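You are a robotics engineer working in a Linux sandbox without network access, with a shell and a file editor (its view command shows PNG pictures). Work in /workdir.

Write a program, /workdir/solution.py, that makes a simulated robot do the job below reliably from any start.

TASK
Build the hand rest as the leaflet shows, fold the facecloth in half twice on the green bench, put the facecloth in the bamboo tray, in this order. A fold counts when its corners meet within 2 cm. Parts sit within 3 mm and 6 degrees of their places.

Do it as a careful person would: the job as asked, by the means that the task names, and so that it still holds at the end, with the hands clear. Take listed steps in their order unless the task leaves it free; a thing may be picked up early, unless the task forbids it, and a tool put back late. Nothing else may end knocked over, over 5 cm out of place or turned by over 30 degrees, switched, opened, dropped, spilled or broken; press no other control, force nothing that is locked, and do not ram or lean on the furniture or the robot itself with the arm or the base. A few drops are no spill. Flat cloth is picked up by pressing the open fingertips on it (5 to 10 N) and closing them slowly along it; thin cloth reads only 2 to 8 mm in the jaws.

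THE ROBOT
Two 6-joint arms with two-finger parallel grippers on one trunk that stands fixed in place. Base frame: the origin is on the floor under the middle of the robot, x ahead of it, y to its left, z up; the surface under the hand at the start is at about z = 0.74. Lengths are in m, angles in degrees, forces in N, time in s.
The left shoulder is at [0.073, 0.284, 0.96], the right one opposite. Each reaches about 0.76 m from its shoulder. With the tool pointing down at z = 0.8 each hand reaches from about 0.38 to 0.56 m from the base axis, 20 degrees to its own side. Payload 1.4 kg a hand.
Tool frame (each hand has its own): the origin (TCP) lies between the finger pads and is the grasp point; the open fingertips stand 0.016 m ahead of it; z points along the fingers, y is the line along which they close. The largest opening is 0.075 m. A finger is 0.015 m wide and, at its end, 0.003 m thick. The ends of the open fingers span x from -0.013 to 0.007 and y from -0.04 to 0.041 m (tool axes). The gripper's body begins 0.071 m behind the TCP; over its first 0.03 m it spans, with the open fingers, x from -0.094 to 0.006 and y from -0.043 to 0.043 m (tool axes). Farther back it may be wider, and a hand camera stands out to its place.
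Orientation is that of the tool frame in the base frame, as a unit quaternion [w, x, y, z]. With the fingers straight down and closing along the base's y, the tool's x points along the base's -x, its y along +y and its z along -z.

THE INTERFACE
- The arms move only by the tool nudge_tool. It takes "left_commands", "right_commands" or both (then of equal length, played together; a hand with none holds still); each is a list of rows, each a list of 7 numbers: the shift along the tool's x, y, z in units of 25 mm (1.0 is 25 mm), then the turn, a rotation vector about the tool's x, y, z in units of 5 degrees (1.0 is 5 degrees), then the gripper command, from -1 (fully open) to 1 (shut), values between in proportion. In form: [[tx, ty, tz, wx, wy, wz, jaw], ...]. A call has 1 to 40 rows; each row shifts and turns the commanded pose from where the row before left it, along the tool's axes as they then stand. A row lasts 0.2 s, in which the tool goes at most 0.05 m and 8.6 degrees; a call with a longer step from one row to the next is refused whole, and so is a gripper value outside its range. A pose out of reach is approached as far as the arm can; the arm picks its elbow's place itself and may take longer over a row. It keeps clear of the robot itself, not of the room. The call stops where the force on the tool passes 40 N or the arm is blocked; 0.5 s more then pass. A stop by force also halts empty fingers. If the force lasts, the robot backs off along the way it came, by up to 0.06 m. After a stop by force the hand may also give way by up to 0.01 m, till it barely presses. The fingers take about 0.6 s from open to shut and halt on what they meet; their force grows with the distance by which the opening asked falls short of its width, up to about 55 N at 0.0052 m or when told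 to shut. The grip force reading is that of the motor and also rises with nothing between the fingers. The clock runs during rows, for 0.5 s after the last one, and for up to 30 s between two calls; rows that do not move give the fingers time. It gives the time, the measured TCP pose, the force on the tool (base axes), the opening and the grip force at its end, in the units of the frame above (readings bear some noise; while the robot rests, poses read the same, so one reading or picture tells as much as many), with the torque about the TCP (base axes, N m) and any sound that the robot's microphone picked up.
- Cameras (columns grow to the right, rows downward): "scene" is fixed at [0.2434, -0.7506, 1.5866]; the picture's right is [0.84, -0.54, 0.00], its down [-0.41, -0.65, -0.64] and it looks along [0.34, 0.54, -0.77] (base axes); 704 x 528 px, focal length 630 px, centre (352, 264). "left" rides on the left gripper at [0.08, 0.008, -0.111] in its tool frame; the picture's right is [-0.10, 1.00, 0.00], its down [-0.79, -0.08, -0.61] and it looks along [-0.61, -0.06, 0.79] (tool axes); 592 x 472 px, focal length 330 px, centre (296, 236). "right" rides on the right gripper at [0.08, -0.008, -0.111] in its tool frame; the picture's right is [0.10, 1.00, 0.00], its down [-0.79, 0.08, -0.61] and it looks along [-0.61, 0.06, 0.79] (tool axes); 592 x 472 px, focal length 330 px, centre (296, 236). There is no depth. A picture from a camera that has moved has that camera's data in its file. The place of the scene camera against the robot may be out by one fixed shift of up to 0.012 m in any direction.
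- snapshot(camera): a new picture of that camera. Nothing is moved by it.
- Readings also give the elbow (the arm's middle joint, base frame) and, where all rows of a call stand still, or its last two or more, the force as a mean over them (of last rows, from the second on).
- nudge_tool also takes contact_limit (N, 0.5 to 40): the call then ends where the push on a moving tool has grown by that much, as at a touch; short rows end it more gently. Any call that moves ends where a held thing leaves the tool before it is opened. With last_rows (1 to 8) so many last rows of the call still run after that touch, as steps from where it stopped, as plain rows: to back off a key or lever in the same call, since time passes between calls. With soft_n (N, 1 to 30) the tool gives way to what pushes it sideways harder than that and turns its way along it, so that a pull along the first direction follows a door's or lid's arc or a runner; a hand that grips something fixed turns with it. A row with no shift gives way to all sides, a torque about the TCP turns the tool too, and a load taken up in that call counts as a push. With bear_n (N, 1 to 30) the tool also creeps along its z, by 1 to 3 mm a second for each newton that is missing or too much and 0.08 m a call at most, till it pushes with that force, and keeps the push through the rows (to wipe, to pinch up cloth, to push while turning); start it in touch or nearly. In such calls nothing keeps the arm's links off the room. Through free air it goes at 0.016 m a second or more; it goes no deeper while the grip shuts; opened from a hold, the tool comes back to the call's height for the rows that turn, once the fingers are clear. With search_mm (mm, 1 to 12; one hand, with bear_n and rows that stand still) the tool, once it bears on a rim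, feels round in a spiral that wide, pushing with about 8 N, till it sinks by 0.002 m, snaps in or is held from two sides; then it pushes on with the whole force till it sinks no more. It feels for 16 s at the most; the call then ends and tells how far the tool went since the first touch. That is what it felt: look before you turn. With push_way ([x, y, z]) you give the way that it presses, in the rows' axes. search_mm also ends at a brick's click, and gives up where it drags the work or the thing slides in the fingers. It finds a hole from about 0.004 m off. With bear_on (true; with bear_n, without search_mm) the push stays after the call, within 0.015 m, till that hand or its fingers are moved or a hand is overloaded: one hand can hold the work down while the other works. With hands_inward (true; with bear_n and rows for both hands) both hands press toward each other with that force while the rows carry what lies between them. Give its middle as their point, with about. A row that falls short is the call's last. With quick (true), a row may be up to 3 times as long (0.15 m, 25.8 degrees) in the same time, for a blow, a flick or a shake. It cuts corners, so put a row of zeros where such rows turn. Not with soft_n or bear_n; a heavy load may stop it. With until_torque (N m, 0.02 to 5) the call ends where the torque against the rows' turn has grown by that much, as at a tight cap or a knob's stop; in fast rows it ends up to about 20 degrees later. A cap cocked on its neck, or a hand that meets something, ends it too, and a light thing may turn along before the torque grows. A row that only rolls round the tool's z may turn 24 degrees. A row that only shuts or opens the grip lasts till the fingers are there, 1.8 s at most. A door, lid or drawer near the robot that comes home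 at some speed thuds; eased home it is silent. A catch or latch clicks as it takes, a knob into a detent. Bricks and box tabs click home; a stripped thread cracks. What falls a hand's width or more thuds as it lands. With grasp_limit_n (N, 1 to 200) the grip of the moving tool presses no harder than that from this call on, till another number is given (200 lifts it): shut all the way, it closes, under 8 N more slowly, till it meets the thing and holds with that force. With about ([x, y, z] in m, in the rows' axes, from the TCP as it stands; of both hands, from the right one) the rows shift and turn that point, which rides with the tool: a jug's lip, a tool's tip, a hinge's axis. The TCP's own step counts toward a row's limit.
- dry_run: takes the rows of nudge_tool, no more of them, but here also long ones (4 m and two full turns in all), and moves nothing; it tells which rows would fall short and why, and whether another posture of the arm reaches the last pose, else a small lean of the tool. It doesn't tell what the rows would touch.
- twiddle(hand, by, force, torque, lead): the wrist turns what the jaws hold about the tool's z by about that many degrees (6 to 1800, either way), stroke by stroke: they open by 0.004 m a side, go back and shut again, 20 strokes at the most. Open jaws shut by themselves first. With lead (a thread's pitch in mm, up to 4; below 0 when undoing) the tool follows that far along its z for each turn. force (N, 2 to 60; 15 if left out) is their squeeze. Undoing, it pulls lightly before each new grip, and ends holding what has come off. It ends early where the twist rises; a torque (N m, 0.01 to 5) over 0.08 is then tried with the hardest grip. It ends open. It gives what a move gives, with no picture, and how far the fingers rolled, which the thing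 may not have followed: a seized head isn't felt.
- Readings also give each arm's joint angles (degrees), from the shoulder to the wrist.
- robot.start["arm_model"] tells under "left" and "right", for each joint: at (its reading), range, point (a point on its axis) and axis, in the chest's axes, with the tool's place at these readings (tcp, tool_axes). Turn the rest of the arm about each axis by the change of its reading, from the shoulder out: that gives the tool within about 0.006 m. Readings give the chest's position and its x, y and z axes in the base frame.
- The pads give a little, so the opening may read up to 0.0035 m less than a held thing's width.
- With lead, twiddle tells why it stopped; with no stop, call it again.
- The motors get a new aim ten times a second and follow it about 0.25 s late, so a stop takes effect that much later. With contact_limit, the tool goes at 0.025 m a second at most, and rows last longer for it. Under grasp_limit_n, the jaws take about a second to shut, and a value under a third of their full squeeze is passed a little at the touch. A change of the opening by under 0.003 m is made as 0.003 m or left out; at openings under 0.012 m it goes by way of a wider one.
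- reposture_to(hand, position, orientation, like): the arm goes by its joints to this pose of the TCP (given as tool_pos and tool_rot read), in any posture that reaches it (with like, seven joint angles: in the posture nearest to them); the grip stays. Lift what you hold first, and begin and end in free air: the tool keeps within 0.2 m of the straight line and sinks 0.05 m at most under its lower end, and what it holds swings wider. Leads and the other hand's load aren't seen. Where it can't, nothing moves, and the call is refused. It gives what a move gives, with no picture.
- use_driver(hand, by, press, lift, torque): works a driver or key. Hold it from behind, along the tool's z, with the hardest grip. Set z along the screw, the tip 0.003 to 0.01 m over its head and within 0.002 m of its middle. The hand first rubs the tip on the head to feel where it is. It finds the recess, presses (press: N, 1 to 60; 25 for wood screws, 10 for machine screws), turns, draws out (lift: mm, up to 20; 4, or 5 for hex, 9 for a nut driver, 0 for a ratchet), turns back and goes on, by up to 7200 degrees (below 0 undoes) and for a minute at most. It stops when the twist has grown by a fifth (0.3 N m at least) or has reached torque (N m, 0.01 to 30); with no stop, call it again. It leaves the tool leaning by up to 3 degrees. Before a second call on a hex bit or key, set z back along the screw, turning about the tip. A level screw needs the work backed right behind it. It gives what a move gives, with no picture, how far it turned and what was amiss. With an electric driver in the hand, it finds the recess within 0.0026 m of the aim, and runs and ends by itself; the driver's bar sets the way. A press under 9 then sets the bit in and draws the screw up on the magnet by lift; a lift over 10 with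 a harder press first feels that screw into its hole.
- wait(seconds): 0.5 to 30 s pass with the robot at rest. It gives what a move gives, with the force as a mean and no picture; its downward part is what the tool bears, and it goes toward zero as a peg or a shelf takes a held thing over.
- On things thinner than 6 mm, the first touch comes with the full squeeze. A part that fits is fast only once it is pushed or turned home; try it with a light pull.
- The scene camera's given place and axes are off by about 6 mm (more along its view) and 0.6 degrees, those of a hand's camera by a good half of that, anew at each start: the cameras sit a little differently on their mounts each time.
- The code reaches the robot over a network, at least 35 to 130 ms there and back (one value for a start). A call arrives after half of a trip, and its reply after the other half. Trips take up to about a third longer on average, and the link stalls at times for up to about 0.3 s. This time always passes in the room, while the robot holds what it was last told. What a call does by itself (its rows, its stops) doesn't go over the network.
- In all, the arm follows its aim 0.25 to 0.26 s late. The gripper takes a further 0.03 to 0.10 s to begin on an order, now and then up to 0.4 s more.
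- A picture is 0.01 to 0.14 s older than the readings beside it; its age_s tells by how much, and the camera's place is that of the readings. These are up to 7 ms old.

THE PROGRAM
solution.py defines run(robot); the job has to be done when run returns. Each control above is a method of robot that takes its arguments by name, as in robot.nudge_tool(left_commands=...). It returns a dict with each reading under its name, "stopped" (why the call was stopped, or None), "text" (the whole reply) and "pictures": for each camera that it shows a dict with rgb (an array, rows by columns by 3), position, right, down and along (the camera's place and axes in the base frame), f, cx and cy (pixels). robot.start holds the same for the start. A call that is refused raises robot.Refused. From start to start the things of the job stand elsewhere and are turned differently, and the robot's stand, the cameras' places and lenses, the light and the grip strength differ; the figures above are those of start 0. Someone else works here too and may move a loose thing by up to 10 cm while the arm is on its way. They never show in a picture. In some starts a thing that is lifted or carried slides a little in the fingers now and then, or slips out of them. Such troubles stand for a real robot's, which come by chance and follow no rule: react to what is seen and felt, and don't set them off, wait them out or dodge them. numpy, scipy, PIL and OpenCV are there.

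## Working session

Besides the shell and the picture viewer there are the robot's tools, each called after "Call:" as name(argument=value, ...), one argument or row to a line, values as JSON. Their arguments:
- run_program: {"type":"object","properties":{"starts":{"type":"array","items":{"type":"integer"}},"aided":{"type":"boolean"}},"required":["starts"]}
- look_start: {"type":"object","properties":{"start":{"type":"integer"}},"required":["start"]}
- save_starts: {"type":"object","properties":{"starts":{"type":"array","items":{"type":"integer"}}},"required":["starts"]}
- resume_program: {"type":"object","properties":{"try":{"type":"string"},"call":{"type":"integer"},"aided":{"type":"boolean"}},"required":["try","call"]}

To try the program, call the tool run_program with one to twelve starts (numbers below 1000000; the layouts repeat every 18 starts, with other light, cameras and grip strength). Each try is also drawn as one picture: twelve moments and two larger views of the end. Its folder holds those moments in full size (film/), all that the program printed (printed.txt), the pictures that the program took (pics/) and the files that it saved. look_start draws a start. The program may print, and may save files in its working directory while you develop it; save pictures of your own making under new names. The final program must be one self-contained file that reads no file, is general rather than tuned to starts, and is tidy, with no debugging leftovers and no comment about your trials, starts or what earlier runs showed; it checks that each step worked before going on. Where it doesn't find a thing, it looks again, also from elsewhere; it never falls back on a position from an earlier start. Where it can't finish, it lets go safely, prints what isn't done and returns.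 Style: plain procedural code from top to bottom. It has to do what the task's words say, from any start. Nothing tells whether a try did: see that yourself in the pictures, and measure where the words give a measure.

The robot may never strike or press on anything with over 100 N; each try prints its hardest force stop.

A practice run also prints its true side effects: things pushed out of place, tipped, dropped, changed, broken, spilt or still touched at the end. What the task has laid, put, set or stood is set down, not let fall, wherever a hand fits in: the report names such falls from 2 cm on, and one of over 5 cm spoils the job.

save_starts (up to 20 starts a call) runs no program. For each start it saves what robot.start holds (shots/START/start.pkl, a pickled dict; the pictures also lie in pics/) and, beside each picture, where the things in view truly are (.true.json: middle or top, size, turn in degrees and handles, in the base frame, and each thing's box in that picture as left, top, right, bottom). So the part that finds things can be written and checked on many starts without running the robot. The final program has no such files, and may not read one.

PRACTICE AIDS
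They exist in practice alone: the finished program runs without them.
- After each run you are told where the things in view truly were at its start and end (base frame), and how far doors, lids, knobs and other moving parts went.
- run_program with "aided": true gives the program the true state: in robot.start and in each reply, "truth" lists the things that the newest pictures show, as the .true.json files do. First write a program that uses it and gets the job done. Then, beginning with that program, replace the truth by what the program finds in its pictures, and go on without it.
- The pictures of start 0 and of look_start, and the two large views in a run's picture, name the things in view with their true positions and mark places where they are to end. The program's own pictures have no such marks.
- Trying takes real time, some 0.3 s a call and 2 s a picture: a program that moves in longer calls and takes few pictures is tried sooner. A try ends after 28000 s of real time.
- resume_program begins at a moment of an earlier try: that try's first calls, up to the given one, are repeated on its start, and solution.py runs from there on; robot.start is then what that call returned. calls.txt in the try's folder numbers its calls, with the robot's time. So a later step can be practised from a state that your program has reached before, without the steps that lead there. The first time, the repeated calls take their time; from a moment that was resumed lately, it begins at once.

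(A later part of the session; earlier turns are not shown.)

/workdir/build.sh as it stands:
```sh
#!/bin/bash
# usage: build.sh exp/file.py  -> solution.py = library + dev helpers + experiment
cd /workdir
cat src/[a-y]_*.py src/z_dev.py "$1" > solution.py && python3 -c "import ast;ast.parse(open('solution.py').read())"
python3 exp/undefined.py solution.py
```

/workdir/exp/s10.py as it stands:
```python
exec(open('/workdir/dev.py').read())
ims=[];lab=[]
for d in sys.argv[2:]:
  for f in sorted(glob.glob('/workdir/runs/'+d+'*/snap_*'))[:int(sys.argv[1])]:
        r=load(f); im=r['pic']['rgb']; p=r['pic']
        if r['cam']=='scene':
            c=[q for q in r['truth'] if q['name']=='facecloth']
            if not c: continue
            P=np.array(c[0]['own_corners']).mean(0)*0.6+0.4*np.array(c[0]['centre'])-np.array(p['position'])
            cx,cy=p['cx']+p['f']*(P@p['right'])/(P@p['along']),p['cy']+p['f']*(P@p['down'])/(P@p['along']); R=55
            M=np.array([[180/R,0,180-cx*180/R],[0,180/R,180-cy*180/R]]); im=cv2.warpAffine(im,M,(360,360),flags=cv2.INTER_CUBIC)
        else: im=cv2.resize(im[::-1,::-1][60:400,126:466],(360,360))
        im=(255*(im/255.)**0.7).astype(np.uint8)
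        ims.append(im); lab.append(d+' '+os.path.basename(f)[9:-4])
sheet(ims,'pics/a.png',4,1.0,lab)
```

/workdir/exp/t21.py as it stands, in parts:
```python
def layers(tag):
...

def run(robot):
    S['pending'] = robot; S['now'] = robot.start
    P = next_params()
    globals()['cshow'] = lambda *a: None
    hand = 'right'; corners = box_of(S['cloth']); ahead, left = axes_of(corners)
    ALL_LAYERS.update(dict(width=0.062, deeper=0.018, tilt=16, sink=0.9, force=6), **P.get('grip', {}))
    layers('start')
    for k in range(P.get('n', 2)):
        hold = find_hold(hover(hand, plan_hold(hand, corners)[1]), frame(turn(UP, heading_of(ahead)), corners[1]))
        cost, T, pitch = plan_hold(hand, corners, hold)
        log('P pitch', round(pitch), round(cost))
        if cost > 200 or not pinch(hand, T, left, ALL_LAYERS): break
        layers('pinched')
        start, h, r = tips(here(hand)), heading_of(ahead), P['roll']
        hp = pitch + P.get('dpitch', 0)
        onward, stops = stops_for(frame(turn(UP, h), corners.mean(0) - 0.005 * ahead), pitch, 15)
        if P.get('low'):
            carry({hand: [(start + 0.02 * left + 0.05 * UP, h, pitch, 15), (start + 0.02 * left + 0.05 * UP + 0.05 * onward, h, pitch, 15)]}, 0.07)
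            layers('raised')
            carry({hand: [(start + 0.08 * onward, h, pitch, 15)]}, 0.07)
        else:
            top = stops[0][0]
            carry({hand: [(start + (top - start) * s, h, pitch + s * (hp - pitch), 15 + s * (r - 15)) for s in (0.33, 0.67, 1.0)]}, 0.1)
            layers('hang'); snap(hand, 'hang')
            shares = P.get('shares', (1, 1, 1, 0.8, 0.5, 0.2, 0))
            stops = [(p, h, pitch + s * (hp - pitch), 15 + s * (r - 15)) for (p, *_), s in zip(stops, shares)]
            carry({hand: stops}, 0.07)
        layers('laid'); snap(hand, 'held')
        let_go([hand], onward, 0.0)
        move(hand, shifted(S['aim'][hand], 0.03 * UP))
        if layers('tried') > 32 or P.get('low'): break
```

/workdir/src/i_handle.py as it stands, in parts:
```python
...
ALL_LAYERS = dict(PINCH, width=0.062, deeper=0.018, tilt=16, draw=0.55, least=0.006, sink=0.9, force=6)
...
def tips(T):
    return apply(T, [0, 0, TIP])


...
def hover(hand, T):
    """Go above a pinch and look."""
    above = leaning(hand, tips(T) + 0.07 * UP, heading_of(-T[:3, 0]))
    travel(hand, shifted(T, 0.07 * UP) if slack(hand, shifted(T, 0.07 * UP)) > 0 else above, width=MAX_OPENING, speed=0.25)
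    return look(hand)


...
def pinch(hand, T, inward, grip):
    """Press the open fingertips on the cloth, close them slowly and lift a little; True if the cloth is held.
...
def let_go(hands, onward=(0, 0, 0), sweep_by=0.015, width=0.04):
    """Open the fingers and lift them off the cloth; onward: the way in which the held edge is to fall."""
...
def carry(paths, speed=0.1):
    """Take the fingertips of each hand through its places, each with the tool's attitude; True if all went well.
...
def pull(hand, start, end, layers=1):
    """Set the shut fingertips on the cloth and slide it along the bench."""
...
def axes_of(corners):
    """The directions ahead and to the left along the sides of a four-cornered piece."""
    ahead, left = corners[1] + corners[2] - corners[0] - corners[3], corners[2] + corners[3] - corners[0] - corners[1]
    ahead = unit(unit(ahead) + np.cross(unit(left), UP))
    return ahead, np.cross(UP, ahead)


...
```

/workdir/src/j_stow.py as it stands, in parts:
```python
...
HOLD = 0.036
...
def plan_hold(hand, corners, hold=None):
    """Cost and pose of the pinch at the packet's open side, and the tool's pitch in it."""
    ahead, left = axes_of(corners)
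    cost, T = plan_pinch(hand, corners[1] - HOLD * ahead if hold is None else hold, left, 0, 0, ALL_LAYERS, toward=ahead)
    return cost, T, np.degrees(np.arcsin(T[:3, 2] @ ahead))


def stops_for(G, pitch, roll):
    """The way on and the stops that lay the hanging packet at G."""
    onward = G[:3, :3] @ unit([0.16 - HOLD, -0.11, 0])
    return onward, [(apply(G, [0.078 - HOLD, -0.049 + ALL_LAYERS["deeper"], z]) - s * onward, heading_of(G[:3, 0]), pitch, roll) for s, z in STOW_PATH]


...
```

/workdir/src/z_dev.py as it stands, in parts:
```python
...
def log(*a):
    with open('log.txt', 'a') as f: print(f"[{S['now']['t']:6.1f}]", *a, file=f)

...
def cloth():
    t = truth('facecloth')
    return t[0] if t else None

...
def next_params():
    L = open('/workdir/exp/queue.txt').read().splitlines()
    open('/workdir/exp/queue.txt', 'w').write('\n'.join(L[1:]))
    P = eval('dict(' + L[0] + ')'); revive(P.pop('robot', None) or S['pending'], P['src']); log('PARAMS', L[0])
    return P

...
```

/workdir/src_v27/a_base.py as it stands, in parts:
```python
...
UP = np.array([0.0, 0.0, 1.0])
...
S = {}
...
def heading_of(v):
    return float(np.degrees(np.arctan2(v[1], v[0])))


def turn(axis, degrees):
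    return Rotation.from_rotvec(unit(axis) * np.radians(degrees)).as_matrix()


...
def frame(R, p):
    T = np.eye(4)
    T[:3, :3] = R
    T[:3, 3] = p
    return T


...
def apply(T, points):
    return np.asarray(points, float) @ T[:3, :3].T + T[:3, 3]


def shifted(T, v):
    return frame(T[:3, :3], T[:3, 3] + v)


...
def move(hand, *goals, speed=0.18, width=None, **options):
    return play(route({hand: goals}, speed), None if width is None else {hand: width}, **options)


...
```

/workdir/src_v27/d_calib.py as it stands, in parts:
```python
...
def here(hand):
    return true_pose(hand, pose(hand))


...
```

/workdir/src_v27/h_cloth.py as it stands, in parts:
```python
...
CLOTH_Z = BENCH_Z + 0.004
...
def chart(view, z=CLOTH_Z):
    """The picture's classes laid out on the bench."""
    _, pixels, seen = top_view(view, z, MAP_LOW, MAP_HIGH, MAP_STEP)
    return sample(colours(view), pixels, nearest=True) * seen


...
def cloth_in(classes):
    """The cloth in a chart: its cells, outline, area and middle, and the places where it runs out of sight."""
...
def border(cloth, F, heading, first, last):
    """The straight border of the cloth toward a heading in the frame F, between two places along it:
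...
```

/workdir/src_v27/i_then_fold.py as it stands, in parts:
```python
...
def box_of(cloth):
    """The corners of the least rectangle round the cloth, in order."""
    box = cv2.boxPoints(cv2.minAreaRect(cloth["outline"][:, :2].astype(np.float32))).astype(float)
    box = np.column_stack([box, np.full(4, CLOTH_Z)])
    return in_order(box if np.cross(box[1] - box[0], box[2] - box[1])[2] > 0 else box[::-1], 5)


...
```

View /workdir/pics/a.png

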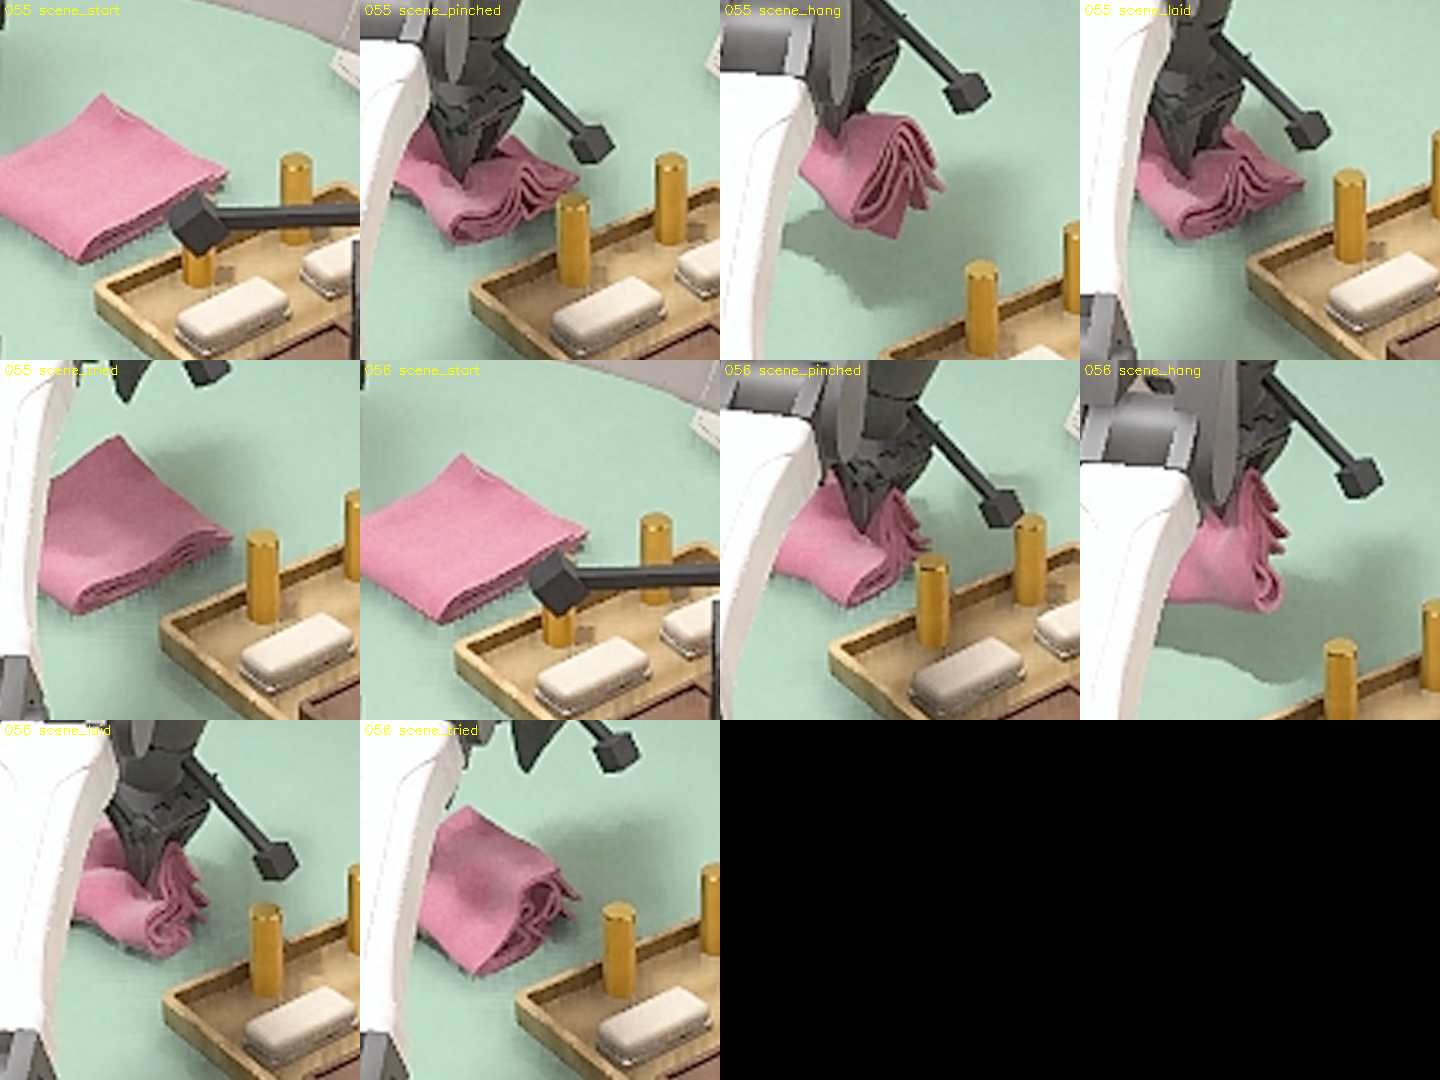

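```bash
cd /workdir && python3 - <<'EOF'
s=open('exp/t21.py').read()
s=s[:s.index('def run(robot)')]+'''def run(robot):
    S['pending'] = robot; S['now'] = robot.start
    P = next_params()
    globals()['cshow'] = lambda *a: None
    global HOLD
    hand = 'right'; corners = box_of(S['cloth']); ahead, left = axes_of(corners); mid = corners.mean(0)
    ALL_LAYERS.update(dict(width=0.072, deeper=0.024, tilt=14, sink=0.9, force=8), **P.get('grip', {}))
    layers('start'); E0 = np.array(cloth()['own_corners']).mean(0)
    move('left', shifted(S['aim']['left'], [0.0, 0.15, -0.05]), speed=0.25)
    globals()['park'] = lambda hand: None
    pull('right', mid - 0.043 * ahead, mid - 0.15 * ahead, 4); layers('near')
    corners = np.roll(corners + (np.array(cloth()['own_corners']).mean(0) - E0) * [1, 1, 0], -1, 0)
    ahead, left = axes_of(corners); HOLD = P.get('hold', 0.105)
    for k in range(P.get('n', 1)):
        view = hover(hand, plan_hold(hand, corners)[1]); F = frame(turn(UP, heading_of(ahead)), corners[1] - HOLD * ahead)
        side = border(cloth_in(chart(view, CLOTH_Z + 0.008)), F, -90, -0.03, 0.03)
        hold = apply(F, [0, -side[0], 0])
        cost, T, pitch = plan_hold(hand, corners, hold)
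        log('P pitch', round(pitch), round(cost), side, hold, np.array(cloth()['own_corners'])[:, 0])
        if cost > 200 or not pinch(hand, T, left, ALL_LAYERS): break
        layers('pinched')
        start, h = tips(here(hand)), heading_of(ahead)
        onward, stops = stops_for(frame(turn(UP, h), corners.mean(0) + 0.03 * ahead - 0.02 * left), pitch, 15)
        top = stops[1][0]
        carry({hand: [(start + (top - start) * s, h, pitch, 15) for s in (0.33, 0.67, 1.0)]}, 0.1)
        layers('hang')
        carry({hand: stops[1:]}, 0.07)
        layers('laid')
        let_go([hand], onward, 0.0)
        move(hand, shifted(S['aim'][hand], 0.03 * UP))
        if layers('tried') > 32: break
        corners = corners + 0.03 * ahead - 0.02 * left
'''
open('exp/t25.py','w').write(s)
EOF
./build.sh exp/t25.py; cat > exp/queue.txt <<'EOF'
src='042_start176'
EOF
```

```text
(no output)
```

Call:
resume_program(
  try="042_start176",
  call=184,
  aided=true,
)

```text
start 176: the program ran to its end; ended at 368 s after 37 calls; force stops 0; side effects: none; picture: runs/057_start176/film.png
truly, at the start (base frame, m): walnut bridge middle [0.494, -0.233, 0.756], turned 174.0 degrees; brass leg middle [0.559, -0.098, 0.782], turned -7.0 degrees; brass leg middle [0.47, -0.088, 0.782], turned -7.0 degrees; wrist cushion middle [0.559, -0.163, 0.759], turned 171.0 degrees; wrist cushion middle [0.446, -0.15, 0.759], turned 175.0 degrees; facecloth middle [0.527, 0.176, 0.755], its own corners [[0.461, 0.195, 0.743], [0.442, 0.087, 0.752], [0.649, 0.195, 0.743], [0.52, 0.343, 0.745]], 48% lying open; green bench top [0.627, -0.003, 0.74], turned -90.0 degrees; bamboo tray top [0.5, -0.177, 0.747], turned 173.0 degrees; bamboo tray middle [0.497, -0.208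, 0.751], turned 173.0 degrees
truly, at the end (base frame, m): walnut bridge middle [0.494, -0.233, 0.756], turned 175.0 degrees; brass leg middle [0.564, -0.1, 0.782], turned -5.0 degrees; brass leg middle [0.515, -0.101, 0.759], turned 107.0 degrees; wrist cushion middle [0.559, -0.163, 0.759], turned 172.0 degrees; wrist cushion middle [0.446, -0.15, 0.759], turned 176.0 degrees; facecloth middle [0.407, 0.068, 0.752], its own corners [[0.496, 0.032, 0.754], [0.507, 0.044, 0.747], [0.504, 0.05, 0.743], [0.449, -0.024, 0.743]], 32% lying open; green bench top [0.627, -0.003, 0.74], turned -90.0 degrees; bamboo tray top [0.5, -0.177, 0.747], turned 174.0 degrees; bamboo tray middle [0.497, -0.208, 0.751], turned 174.0 degrees; hand rest leaflet middle [0.812, -0.156, 0.873], turned -104.0 degrees
```

```bash
cd /workdir; grep -hE "\] (L |P |PARAMS)|cut short|stage|shut" runs/057_start176/log.txt | cut -c1-150; rm -f pics/a.png; python3 exp/s10.py 8 057
```

```text
[ 312.1] PARAMS src='042_start176'
[ 312.1] L start    (  0   0   3) ( 14   4   9) ( 13   0  14) ( -5  -1  20) sides 18 [567.  -4.] o75.1
[ 330.7] L near     (  0   0   3) ( 14   4   9) ( 13   0  14) ( -6  -2  20) sides 19 [476.   1.] o0.0
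[ 333.0] P pitch 35 154 (np.float64(-0.01102081868052475), np.float64(4.7636416907260895)) [0.4752 0.0447 0.744 ] [0.47  0.489 0.49  0.476]
[ 341.8]    stage 64 [ 3.   0.9 -2.2] [2.3, 0.7, 8.3] 0.0636 13.3
[ 342.8]    stage 55 [ 5.4  1.2 -4.7] [5.6, 1.1, 6.4] 0.0548 12.7
[ 343.7]    stage 47 [ 3.4  1.6 -6.2] [4.5, -0.6, 8.2] 0.0466 12.1
[ 345.2]    stage 38 [-0.8  1.6 -6.4] [2.8, -1.9, 8.3] 0.0366 12.4
[ 346.2]    stage 30 [ 0.8  1.4 -7. ] [3.3, -0.7, 8.8] 0.03 12.7
[ 347.7]   cut short: stopped in row 2 (right hand): the held thing left the tool; the commanded pose is now the
[ 347.7]    stage 21 [5.6 5.7 3. ] [0.1, 0.4, 0.8] 0.0204 11.2
[ 348.7]    stage 13 [5.3 2.3 2.4] [5.1, 2.4, 2.4] 0.0126 10.3
[ 354.3]   shut right [-24.1   1.5   9.1] [0.1, -0.6, 3.4] 0.0078
[ 355.6] L pinched  (  0   0   3) (-21  11  20) (-18   9  26) (-23  -7  43) sides 24 [476.  12.] o7.8
[ 358.9] L hang     (  0   0   3) (-110   6 171) (-108   4 178) (-112 -11 196) sides 112 [425. -28.] o7.4
[ 363.3] L laid     (  0   0   3) ( 15  74  25) ( 17  72  31) ( 13  57  49) sides 75 [449. -24.] o7.8
[ 368.3] L tried    (  0   0   3) ( 55  74   3) ( 58  68   7) ( 47  56  14) sides 92 [449. -24.] o40.0
```

View /workdir/pics/a.png

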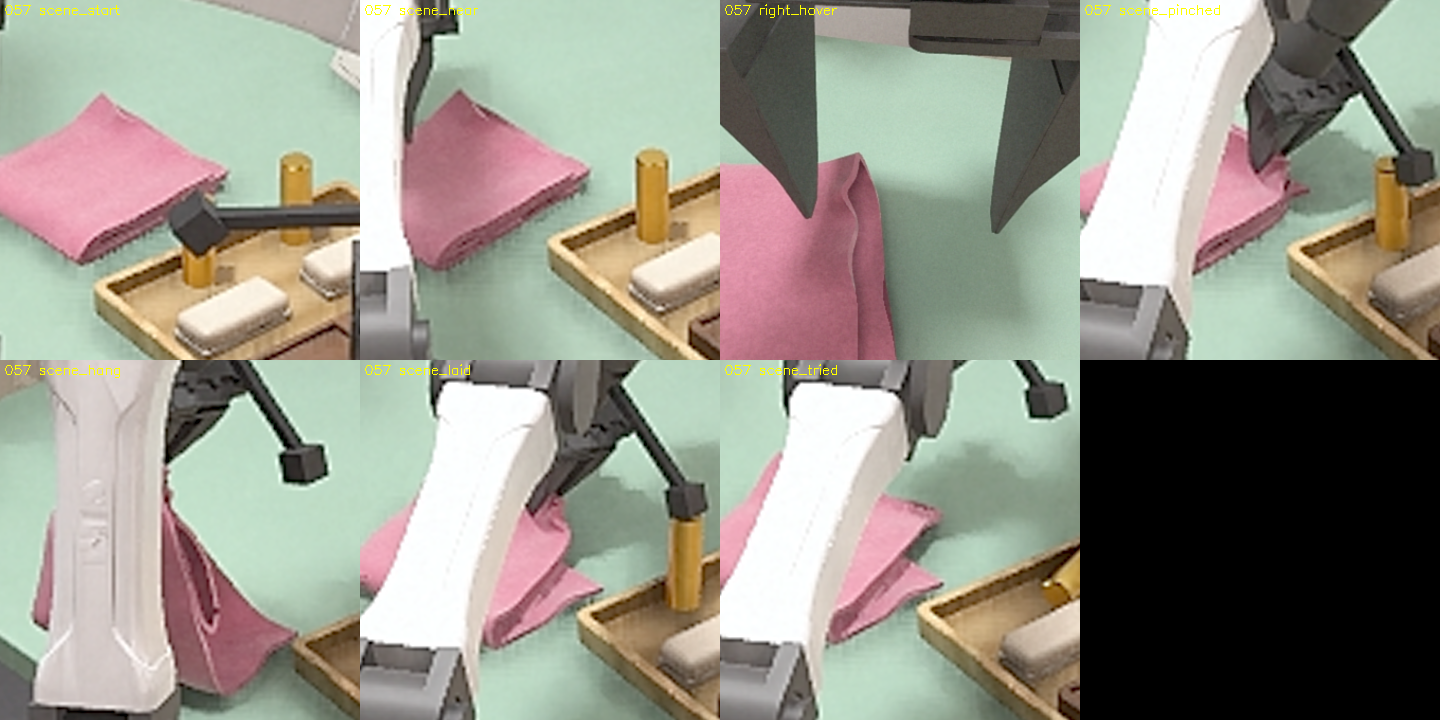

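```bash
cd /workdir && wc -l src/*.py && cat src/j_stow.py src/k_job.py
```

```text
   253 src/a_base.py
   217 src/b_edges.py
    51 src/c_things.py
   124 src/d_calib.py
   177 src/e_find.py
   145 src/f_reach.py
   336 src/g_build.py
   155 src/h_cloth.py
   588 src/i_handle.py
   225 src/i_then_fold.py
   113 src/j_stow.py
   136 src/k_job.py
   112 src/z_dev.py
  2632 total


# ---------------------------------------------------------------- the folded cloth into the tray

# The packet is held at its open side, this far from its far edge. Its path: how far before the end and how high the hold is.
HOLD = 0.036
STOW_PATH = ((0.17, 0.21), (0.17, 0.175), (0.15, 0.145), (0.115, 0.113), (0.075, 0.077), (0.032, 0.04), (0, 0.014))


def well():
    return tray() @ frame(np.eye(3), [*WELL_MIDDLE, WELL_FLOOR])


def plan_hold(hand, corners, hold=None):
    """Cost and pose of the pinch at the packet's open side, and the tool's pitch in it."""
    ahead, left = axes_of(corners)
    cost, T = plan_pinch(hand, corners[1] - HOLD * ahead if hold is None else hold, left, 0, 0, ALL_LAYERS, toward=ahead)
    return cost, T, np.degrees(np.arcsin(T[:3, 2] @ ahead))


def stops_for(G, pitch, roll):
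    """The way on and the stops that lay the hanging packet at G."""
    onward = G[:3, :3] @ unit([0.16 - HOLD, -0.11, 0])
    return onward, [(apply(G, [0.078 - HOLD, -0.049 + ALL_LAYERS["deeper"], z]) - s * onward, heading_of(G[:3, 0]), pitch, roll) for s, z in STOW_PATH]


def plan_stow(hand, pitch):
    """The best of the four ways for the packet to lie in the well, with the tool standing to it much as it did in the pinch:
    cost, the way on and the stops."""
    plans = []
    for quarter in range(0, 360, 90):
        G = well() @ frame(turn(UP, quarter), 0)
        for attitude in ((share * pitch, roll) for share in (1, 0.5, 0) for roll in (15, 0, -15)):
            onward, stops = stops_for(G, *attitude)
            poses = [leaning(hand, *stop) for stop in stops[1::2] + stops[-1:]]
            flaps = np.array([p + s * G[:3, 0] - 0.09 * UP for p, *_ in stops[:4] for s in (-0.1, -0.05, 0.05, 0.1)])
            cost = np.degrees(np.linalg.norm(offset(poses[-1], down_pose(stops[-1][0], stops[-1][1], pitch, 15))[3:]))
            cost += 1500 * max(0, 0.015 - gap_to(flaps, *rest_box())) + 15 * max(0, 5 - min(slack(hand, T) for T in poses))
            cost += 3 * max(0, *[abs(wrap(heading - heading_of(p - S["arm"][hand]["base"]))) - 105 for p, heading, *_ in stops])
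            poses.append(shifted(poses[-1], -0.02 * G[:3, 1]))
            cost += 3000 * max(0, 0.018 - min(gap_to(apply(T, gripper_points(0.04)), *rest_box()) for T in poses))
            plans.append((cost, onward, stops))
    log('  stow', hand, [round(min(p[0] for p in plans[k:k + 9])) for k in (0, 9, 18, 27)], np.round(min(plans, key=lambda plan: plan[0])[2][0][1:]), round(pitch))  #dev
    return min(plans, key=lambda plan: plan[0])


def find_hold(view, F):
    """Where the picture shows the place on the packet's open side at which it is to be held; F: a frame at its far right corner.
    The far edge is seen by its upper layers."""
    low, high = cloth_in(chart(view)), cloth_in(chart(view, CLOTH_Z + 3 * LAYER))
    side, far = low and border(low, F, -90, -0.075, -0.02), high and border(high, F, 0, 0.02, 0.08)
    log('  hold', side and mm(side[:1]), side and round(side[1]), far and mm(far[:1]), far and round(far[1]))  #dev
    if not side:
        return None
    at = (far[0] - 0.04 * np.tan(np.radians(far[1])) if far else 0) - HOLD
    return apply(F, [at, at * np.tan(np.radians(side[1])) - side[0], 0])


def take_packet(hand, corners):
    """Pinch all layers at the packet's open side and lift it a little; gives the tool's pitch, or None if a layer stays behind."""
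    ahead, left = axes_of(corners)
    hold = find_hold(hover(hand, plan_hold(hand, corners)[1]), frame(turn(UP, heading_of(ahead)), corners[1]))
    cost, T, pitch = plan_hold(hand, corners, hold)
    log('  seize', hand, round(min(cost, 999)), round(pitch))  #dev
    if hold is None or cost > 130:
        return None
    held = pinch(hand, T, left, ALL_LAYERS)
    cshow('pinched'); snap(hand, 'pinched')  #dev
    low, edge = S["aim"][hand], hold + np.outer(np.linspace(-0.015, 0.02, 9), ahead)
    if held:
        carry({hand: [(tips(here(hand)) + 0.015 * left + 0.055 * UP, heading_of(ahead), pitch, 15)]}, 0.06)
        under_it = sample(chart(look(hand)), cells(np.vstack([edge + 0.01 * left, edge + 0.02 * left])), nearest=True)
        log('  UNDER', ''.join(map(str, under_it)), opening(hand)); c = cshow('raised')  #dev
        if c and S.get('bench trial'): under_it = np.array([PINK * (min(p[2] for p in c['own_corners']) < 0.755)])  #dev
        if opening(hand) > ALL_LAYERS["least"] and (under_it == PINK).mean() < 0.3:
            return pitch
        move(hand, low, speed=0.06)
    let_go([hand], -left, 0.0)
    return None


def stow(cloth):
    """Lift the packet, take it over and lay it out in the well; gives where it then lies."""
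    corners = box_of(cloth)
    (ahead, left), hand = axes_of(corners), min(HANDS, key=lambda hand: stowing_cost(corners, [hand]))
    park(other(hand))
    pitch = take_packet(hand, corners)
    if pitch is None:
        return cloth["middle"]
    _, onward, stops = plan_stow(hand, pitch)
    if S.get('bench trial'): onward, stops = stops_for(frame(turn(UP, heading_of(ahead)), corners.mean(0) - 0.005 * ahead), pitch, 15)  #dev
    start, (end, heading, *attitude), base = tips(here(hand)), stops[0], S["arm"][hand]["base"]
    top = (start + 0.04 * (left - ahead)) * [1, 1, 0] + (BENCH_Z + 0.22) * UP
    top = top - max(0, np.linalg.norm((top - base)[:2]) - 0.5) * unit((top - base) * [1, 1, 0])
    over_rest = beyond(np.linspace(top, end, 20), *rest_box()).min() < 0.07
    first, last = [wrap(heading_of(ahead) - heading_of(top - base)), pitch, 15], [wrap(heading - heading_of(end - base)), *attitude]
    path = [(start + (top - start) * s, heading_of(ahead), pitch, 15) for s in (0.33, 0.67, 1.0)]
    for p, (swing, *lean) in zip(np.linspace(top, end, 7), np.linspace(first, last, 7)):
        p[2] = BENCH_Z + 0.3 if over_rest else p[2]
        path.append((p, heading_of(p - base) + swing, *lean))
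    carry({hand: path}, 0.1)
    log('  lifted', opening(hand), over_rest); cshow('hang')  #dev
    carry({hand: stops}, 0.07)
    log('  laid', opening(hand), mm(tips(here(hand)) - stops[-1][0])); cshow('laid'); snap(hand, 'held')  #dev
    let_go([hand], onward, 0.0)
    if S.get('bench trial'): return corners.mean(0)  #dev
    return well()[:3, 3]


def stowing_cost(corners, hands=HANDS):
    """How awkward it is for the better of these hands to take the packet to the well."""
    holds = {hand: plan_hold(hand, corners) for hand in hands}
    return min(cost + plan_stow(hand, pitch)[0] + 15 * (hand == "left") for hand, (cost, _, pitch) in holds.items())


# ---------------------------------------------------------------- the job

# For the strip and the packet: the bounds of its length along the open side, of its width at the far end,
# and of the notches that a corner out of place leaves at the near and the far end of the open side.
BOUNDS = {1: np.array([[0.3, 0.316], [0.141, 0.153], [0, 0.016], [0, 0.0145]]),
          2: np.array([[0.151, 0.166], [0.146, 0.165], [0, 0.013], [0, 0.02]])}


def outline_error(cloth, folds):
    """By how much the outline departs from that of a cloth whose corners meet."""
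    corners = box_of(cloth)
    x, y, _ = apply(inverse(frame(turn(UP, heading_of(axes_of(corners)[0])), corners[0])), cloth["outline"]).T

    def span(along, across, first):
        slices = [along[np.abs(across - at) < 0.002] for at in first + np.arange(0, 0.031, 0.0025)]
        return np.mean([np.ptp(part) if len(part) else 0.0 for part in slices])
    sizes = np.array([span(x, y, 0.018), span(y, x, x.max() - 0.055), *np.linalg.norm(cloth["outline"] - corners[:2, None], axis=2).min(1)])
    low, high = BOUNDS[folds].T
    log('FIT', folds, mm(sizes[:3]), mm(sizes[3:]), mm([x.max(), y.max()]))  #dev
    return max(*(low - sizes), *(sizes - high), x.max() - high[0] - 0.005, y.max() - high[1] - 0.006)


def in_well(cloth):
    return beyond(cloth["outline"], well(), WELL_SIZE).max() < 0.012


def flatten(cloth):
    """Spread the cloth till it is ready to be folded: draw its corners out while that helps, then hang it and lay it out.
    One that will not spread is shaken out by a corner."""
    pulls, before = 0, 0.0
    for step in range(1, 31):
        cshow('state')  #dev
        corners = in_order(four_corners(cloth))
        flat, handy, growing = is_flat(cloth, corners), plan_pair(corners)[0] < 80, cloth["area"] > 1.03 * before
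        before, pulls = cloth["area"], pulls + 1 + (not growing)
        if S['now']['t'] > S.get('until', 1e9) + 100: break  #dev
        if flat and handy:
            return cloth
        if step > 2 and squares()[1].min() > 700:
            raise Unfinished("the bench has no free place that both hands reach")
        if step % 11 == 0 and cloth["area"] < 0.8 * SIDE ** 2:
            where, pulls, before = shake_out(HANDS[step % 2], cloth), 0, 0.0
        elif handy and np.linalg.norm(corners[0] - corners[3]) > np.clip(0.28 - 0.02 * pulls, 0.12, 0.21):
            where, pulls, before = hang_and_lay(corners), 0, 0.0
        elif growing and cloth["area"] < 0.9 * SIDE ** 2:
            where = stretch(cloth, corners)
        else:
            where = present(cloth, corners)
        cloth = survey(where)
    raise Unfinished("the facecloth would not lie flat")


def unfold(cloth):
    """Open a cloth that lies as a packet or as a strip."""
    for _ in range(3):
        if cloth["area"] < 0.42 * SIDE ** 2:
            cloth = survey(reopen(fetch(cloth, peeling_cost, 90), 4))
        elif outline_error(cloth, 1) < 0.03:
            cloth = survey(reopen(cloth, 2))
        else:
            break
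        cshow('undone')  #dev
    return cloth


def fold_twice(cloth):
    """Fold the cloth and check each fold; one whose corners do not meet is opened and made anew."""
    for attempt in range(7):
        leeway = 0.001 * attempt
        if S['now']['t'] > S.get('until', 1e9): break  #dev
        cloth = survey(first_fold(flatten(unfold(cloth) if attempt else cloth)))
        cshow('folded')  #dev
        for _ in range(3):
            if outline_error(cloth, 1) < leeway:
                cloth = survey(second_fold(cloth))
                cshow('folded')  #dev
        if S.get('trials') and outline_error(cloth, 2) < 0.012: return cloth  #dev
        if outline_error(cloth, 2) < leeway:
            return cloth
    raise Unfinished("the folds did not come out right")


def put_in_tray(hand, cloth):
    for _ in range(4):
        park(other(hand))
        overview(hand)
        cloth = survey(stow(fetch(cloth, stowing_cost, 160)))
        cshow('stowed'); log('OUT', mm([beyond(cloth["outline"], well(), WELL_SIZE).max()]))  #dev
        if outline_error(cloth, 2) > 0.03:
            raise Unfinished("the facecloth fell open")
        if in_well(cloth):
            return
    raise Unfinished("the facecloth does not lie in the well")


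def clear_hands():
    """Set down whatever is held and take both hands out of the way."""
    set_down([hand for hand in HANDS if S["jaw"][hand] == 0 and 0.001 < opening(hand) < 0.015])
    for hand in HANDS:
        if S["jaw"][hand] == 0 and opening(hand) > 0.015:
            move(hand, shifted(S["aim"][hand], (BENCH_Z - tips(here(hand))[2]) * UP), speed=0.025, contact_limit=6)
            set_jaws(hand, min(opening(hand) + 0.014, MAX_OPENING), 3)
            rise(hand, 0.06)
        park(hand)


def run(robot):
    begin(robot)
    dev_begin(robot)  #dev
    start_filter(robot.start)
    S.update(loose=[], glimpsed=[], mistaken=[], built={}, bamboo={}, bench=0, cloth=None)
    dev_group()  #dev
    to_do = ["build the hand rest", "fold the facecloth twice", "put the facecloth in the tray"]
    try:
        view = find_tray(robot.start)
        hand = view["hand"]
        note_parts(view)
        note_bench(chart(view))
        build_hand_rest(hand)
        to_do.pop(0)
        park(hand)
        meet_tray(other(hand))
        cloth = fold_twice(survey())
        to_do.pop(0)
        put_in_tray(hand, cloth)
        to_do.pop(0)
        log('RECHECK'); park(other(hand)); inspect(hand, [3, 4]); log('STANDS', sorted(S['built']))  #dev
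    except (Unfinished, robot.Refused) as reason:
        print("Not done: %s (%s)." % (", ".join(to_do), reason))
        log('FAILED', reason)  #dev
    except Exception:  #dev
        import traceback; log('FAILED', traceback.format_exc()[-700:])  #dev
    clear_hands()
    cshow('end')  #dev
```

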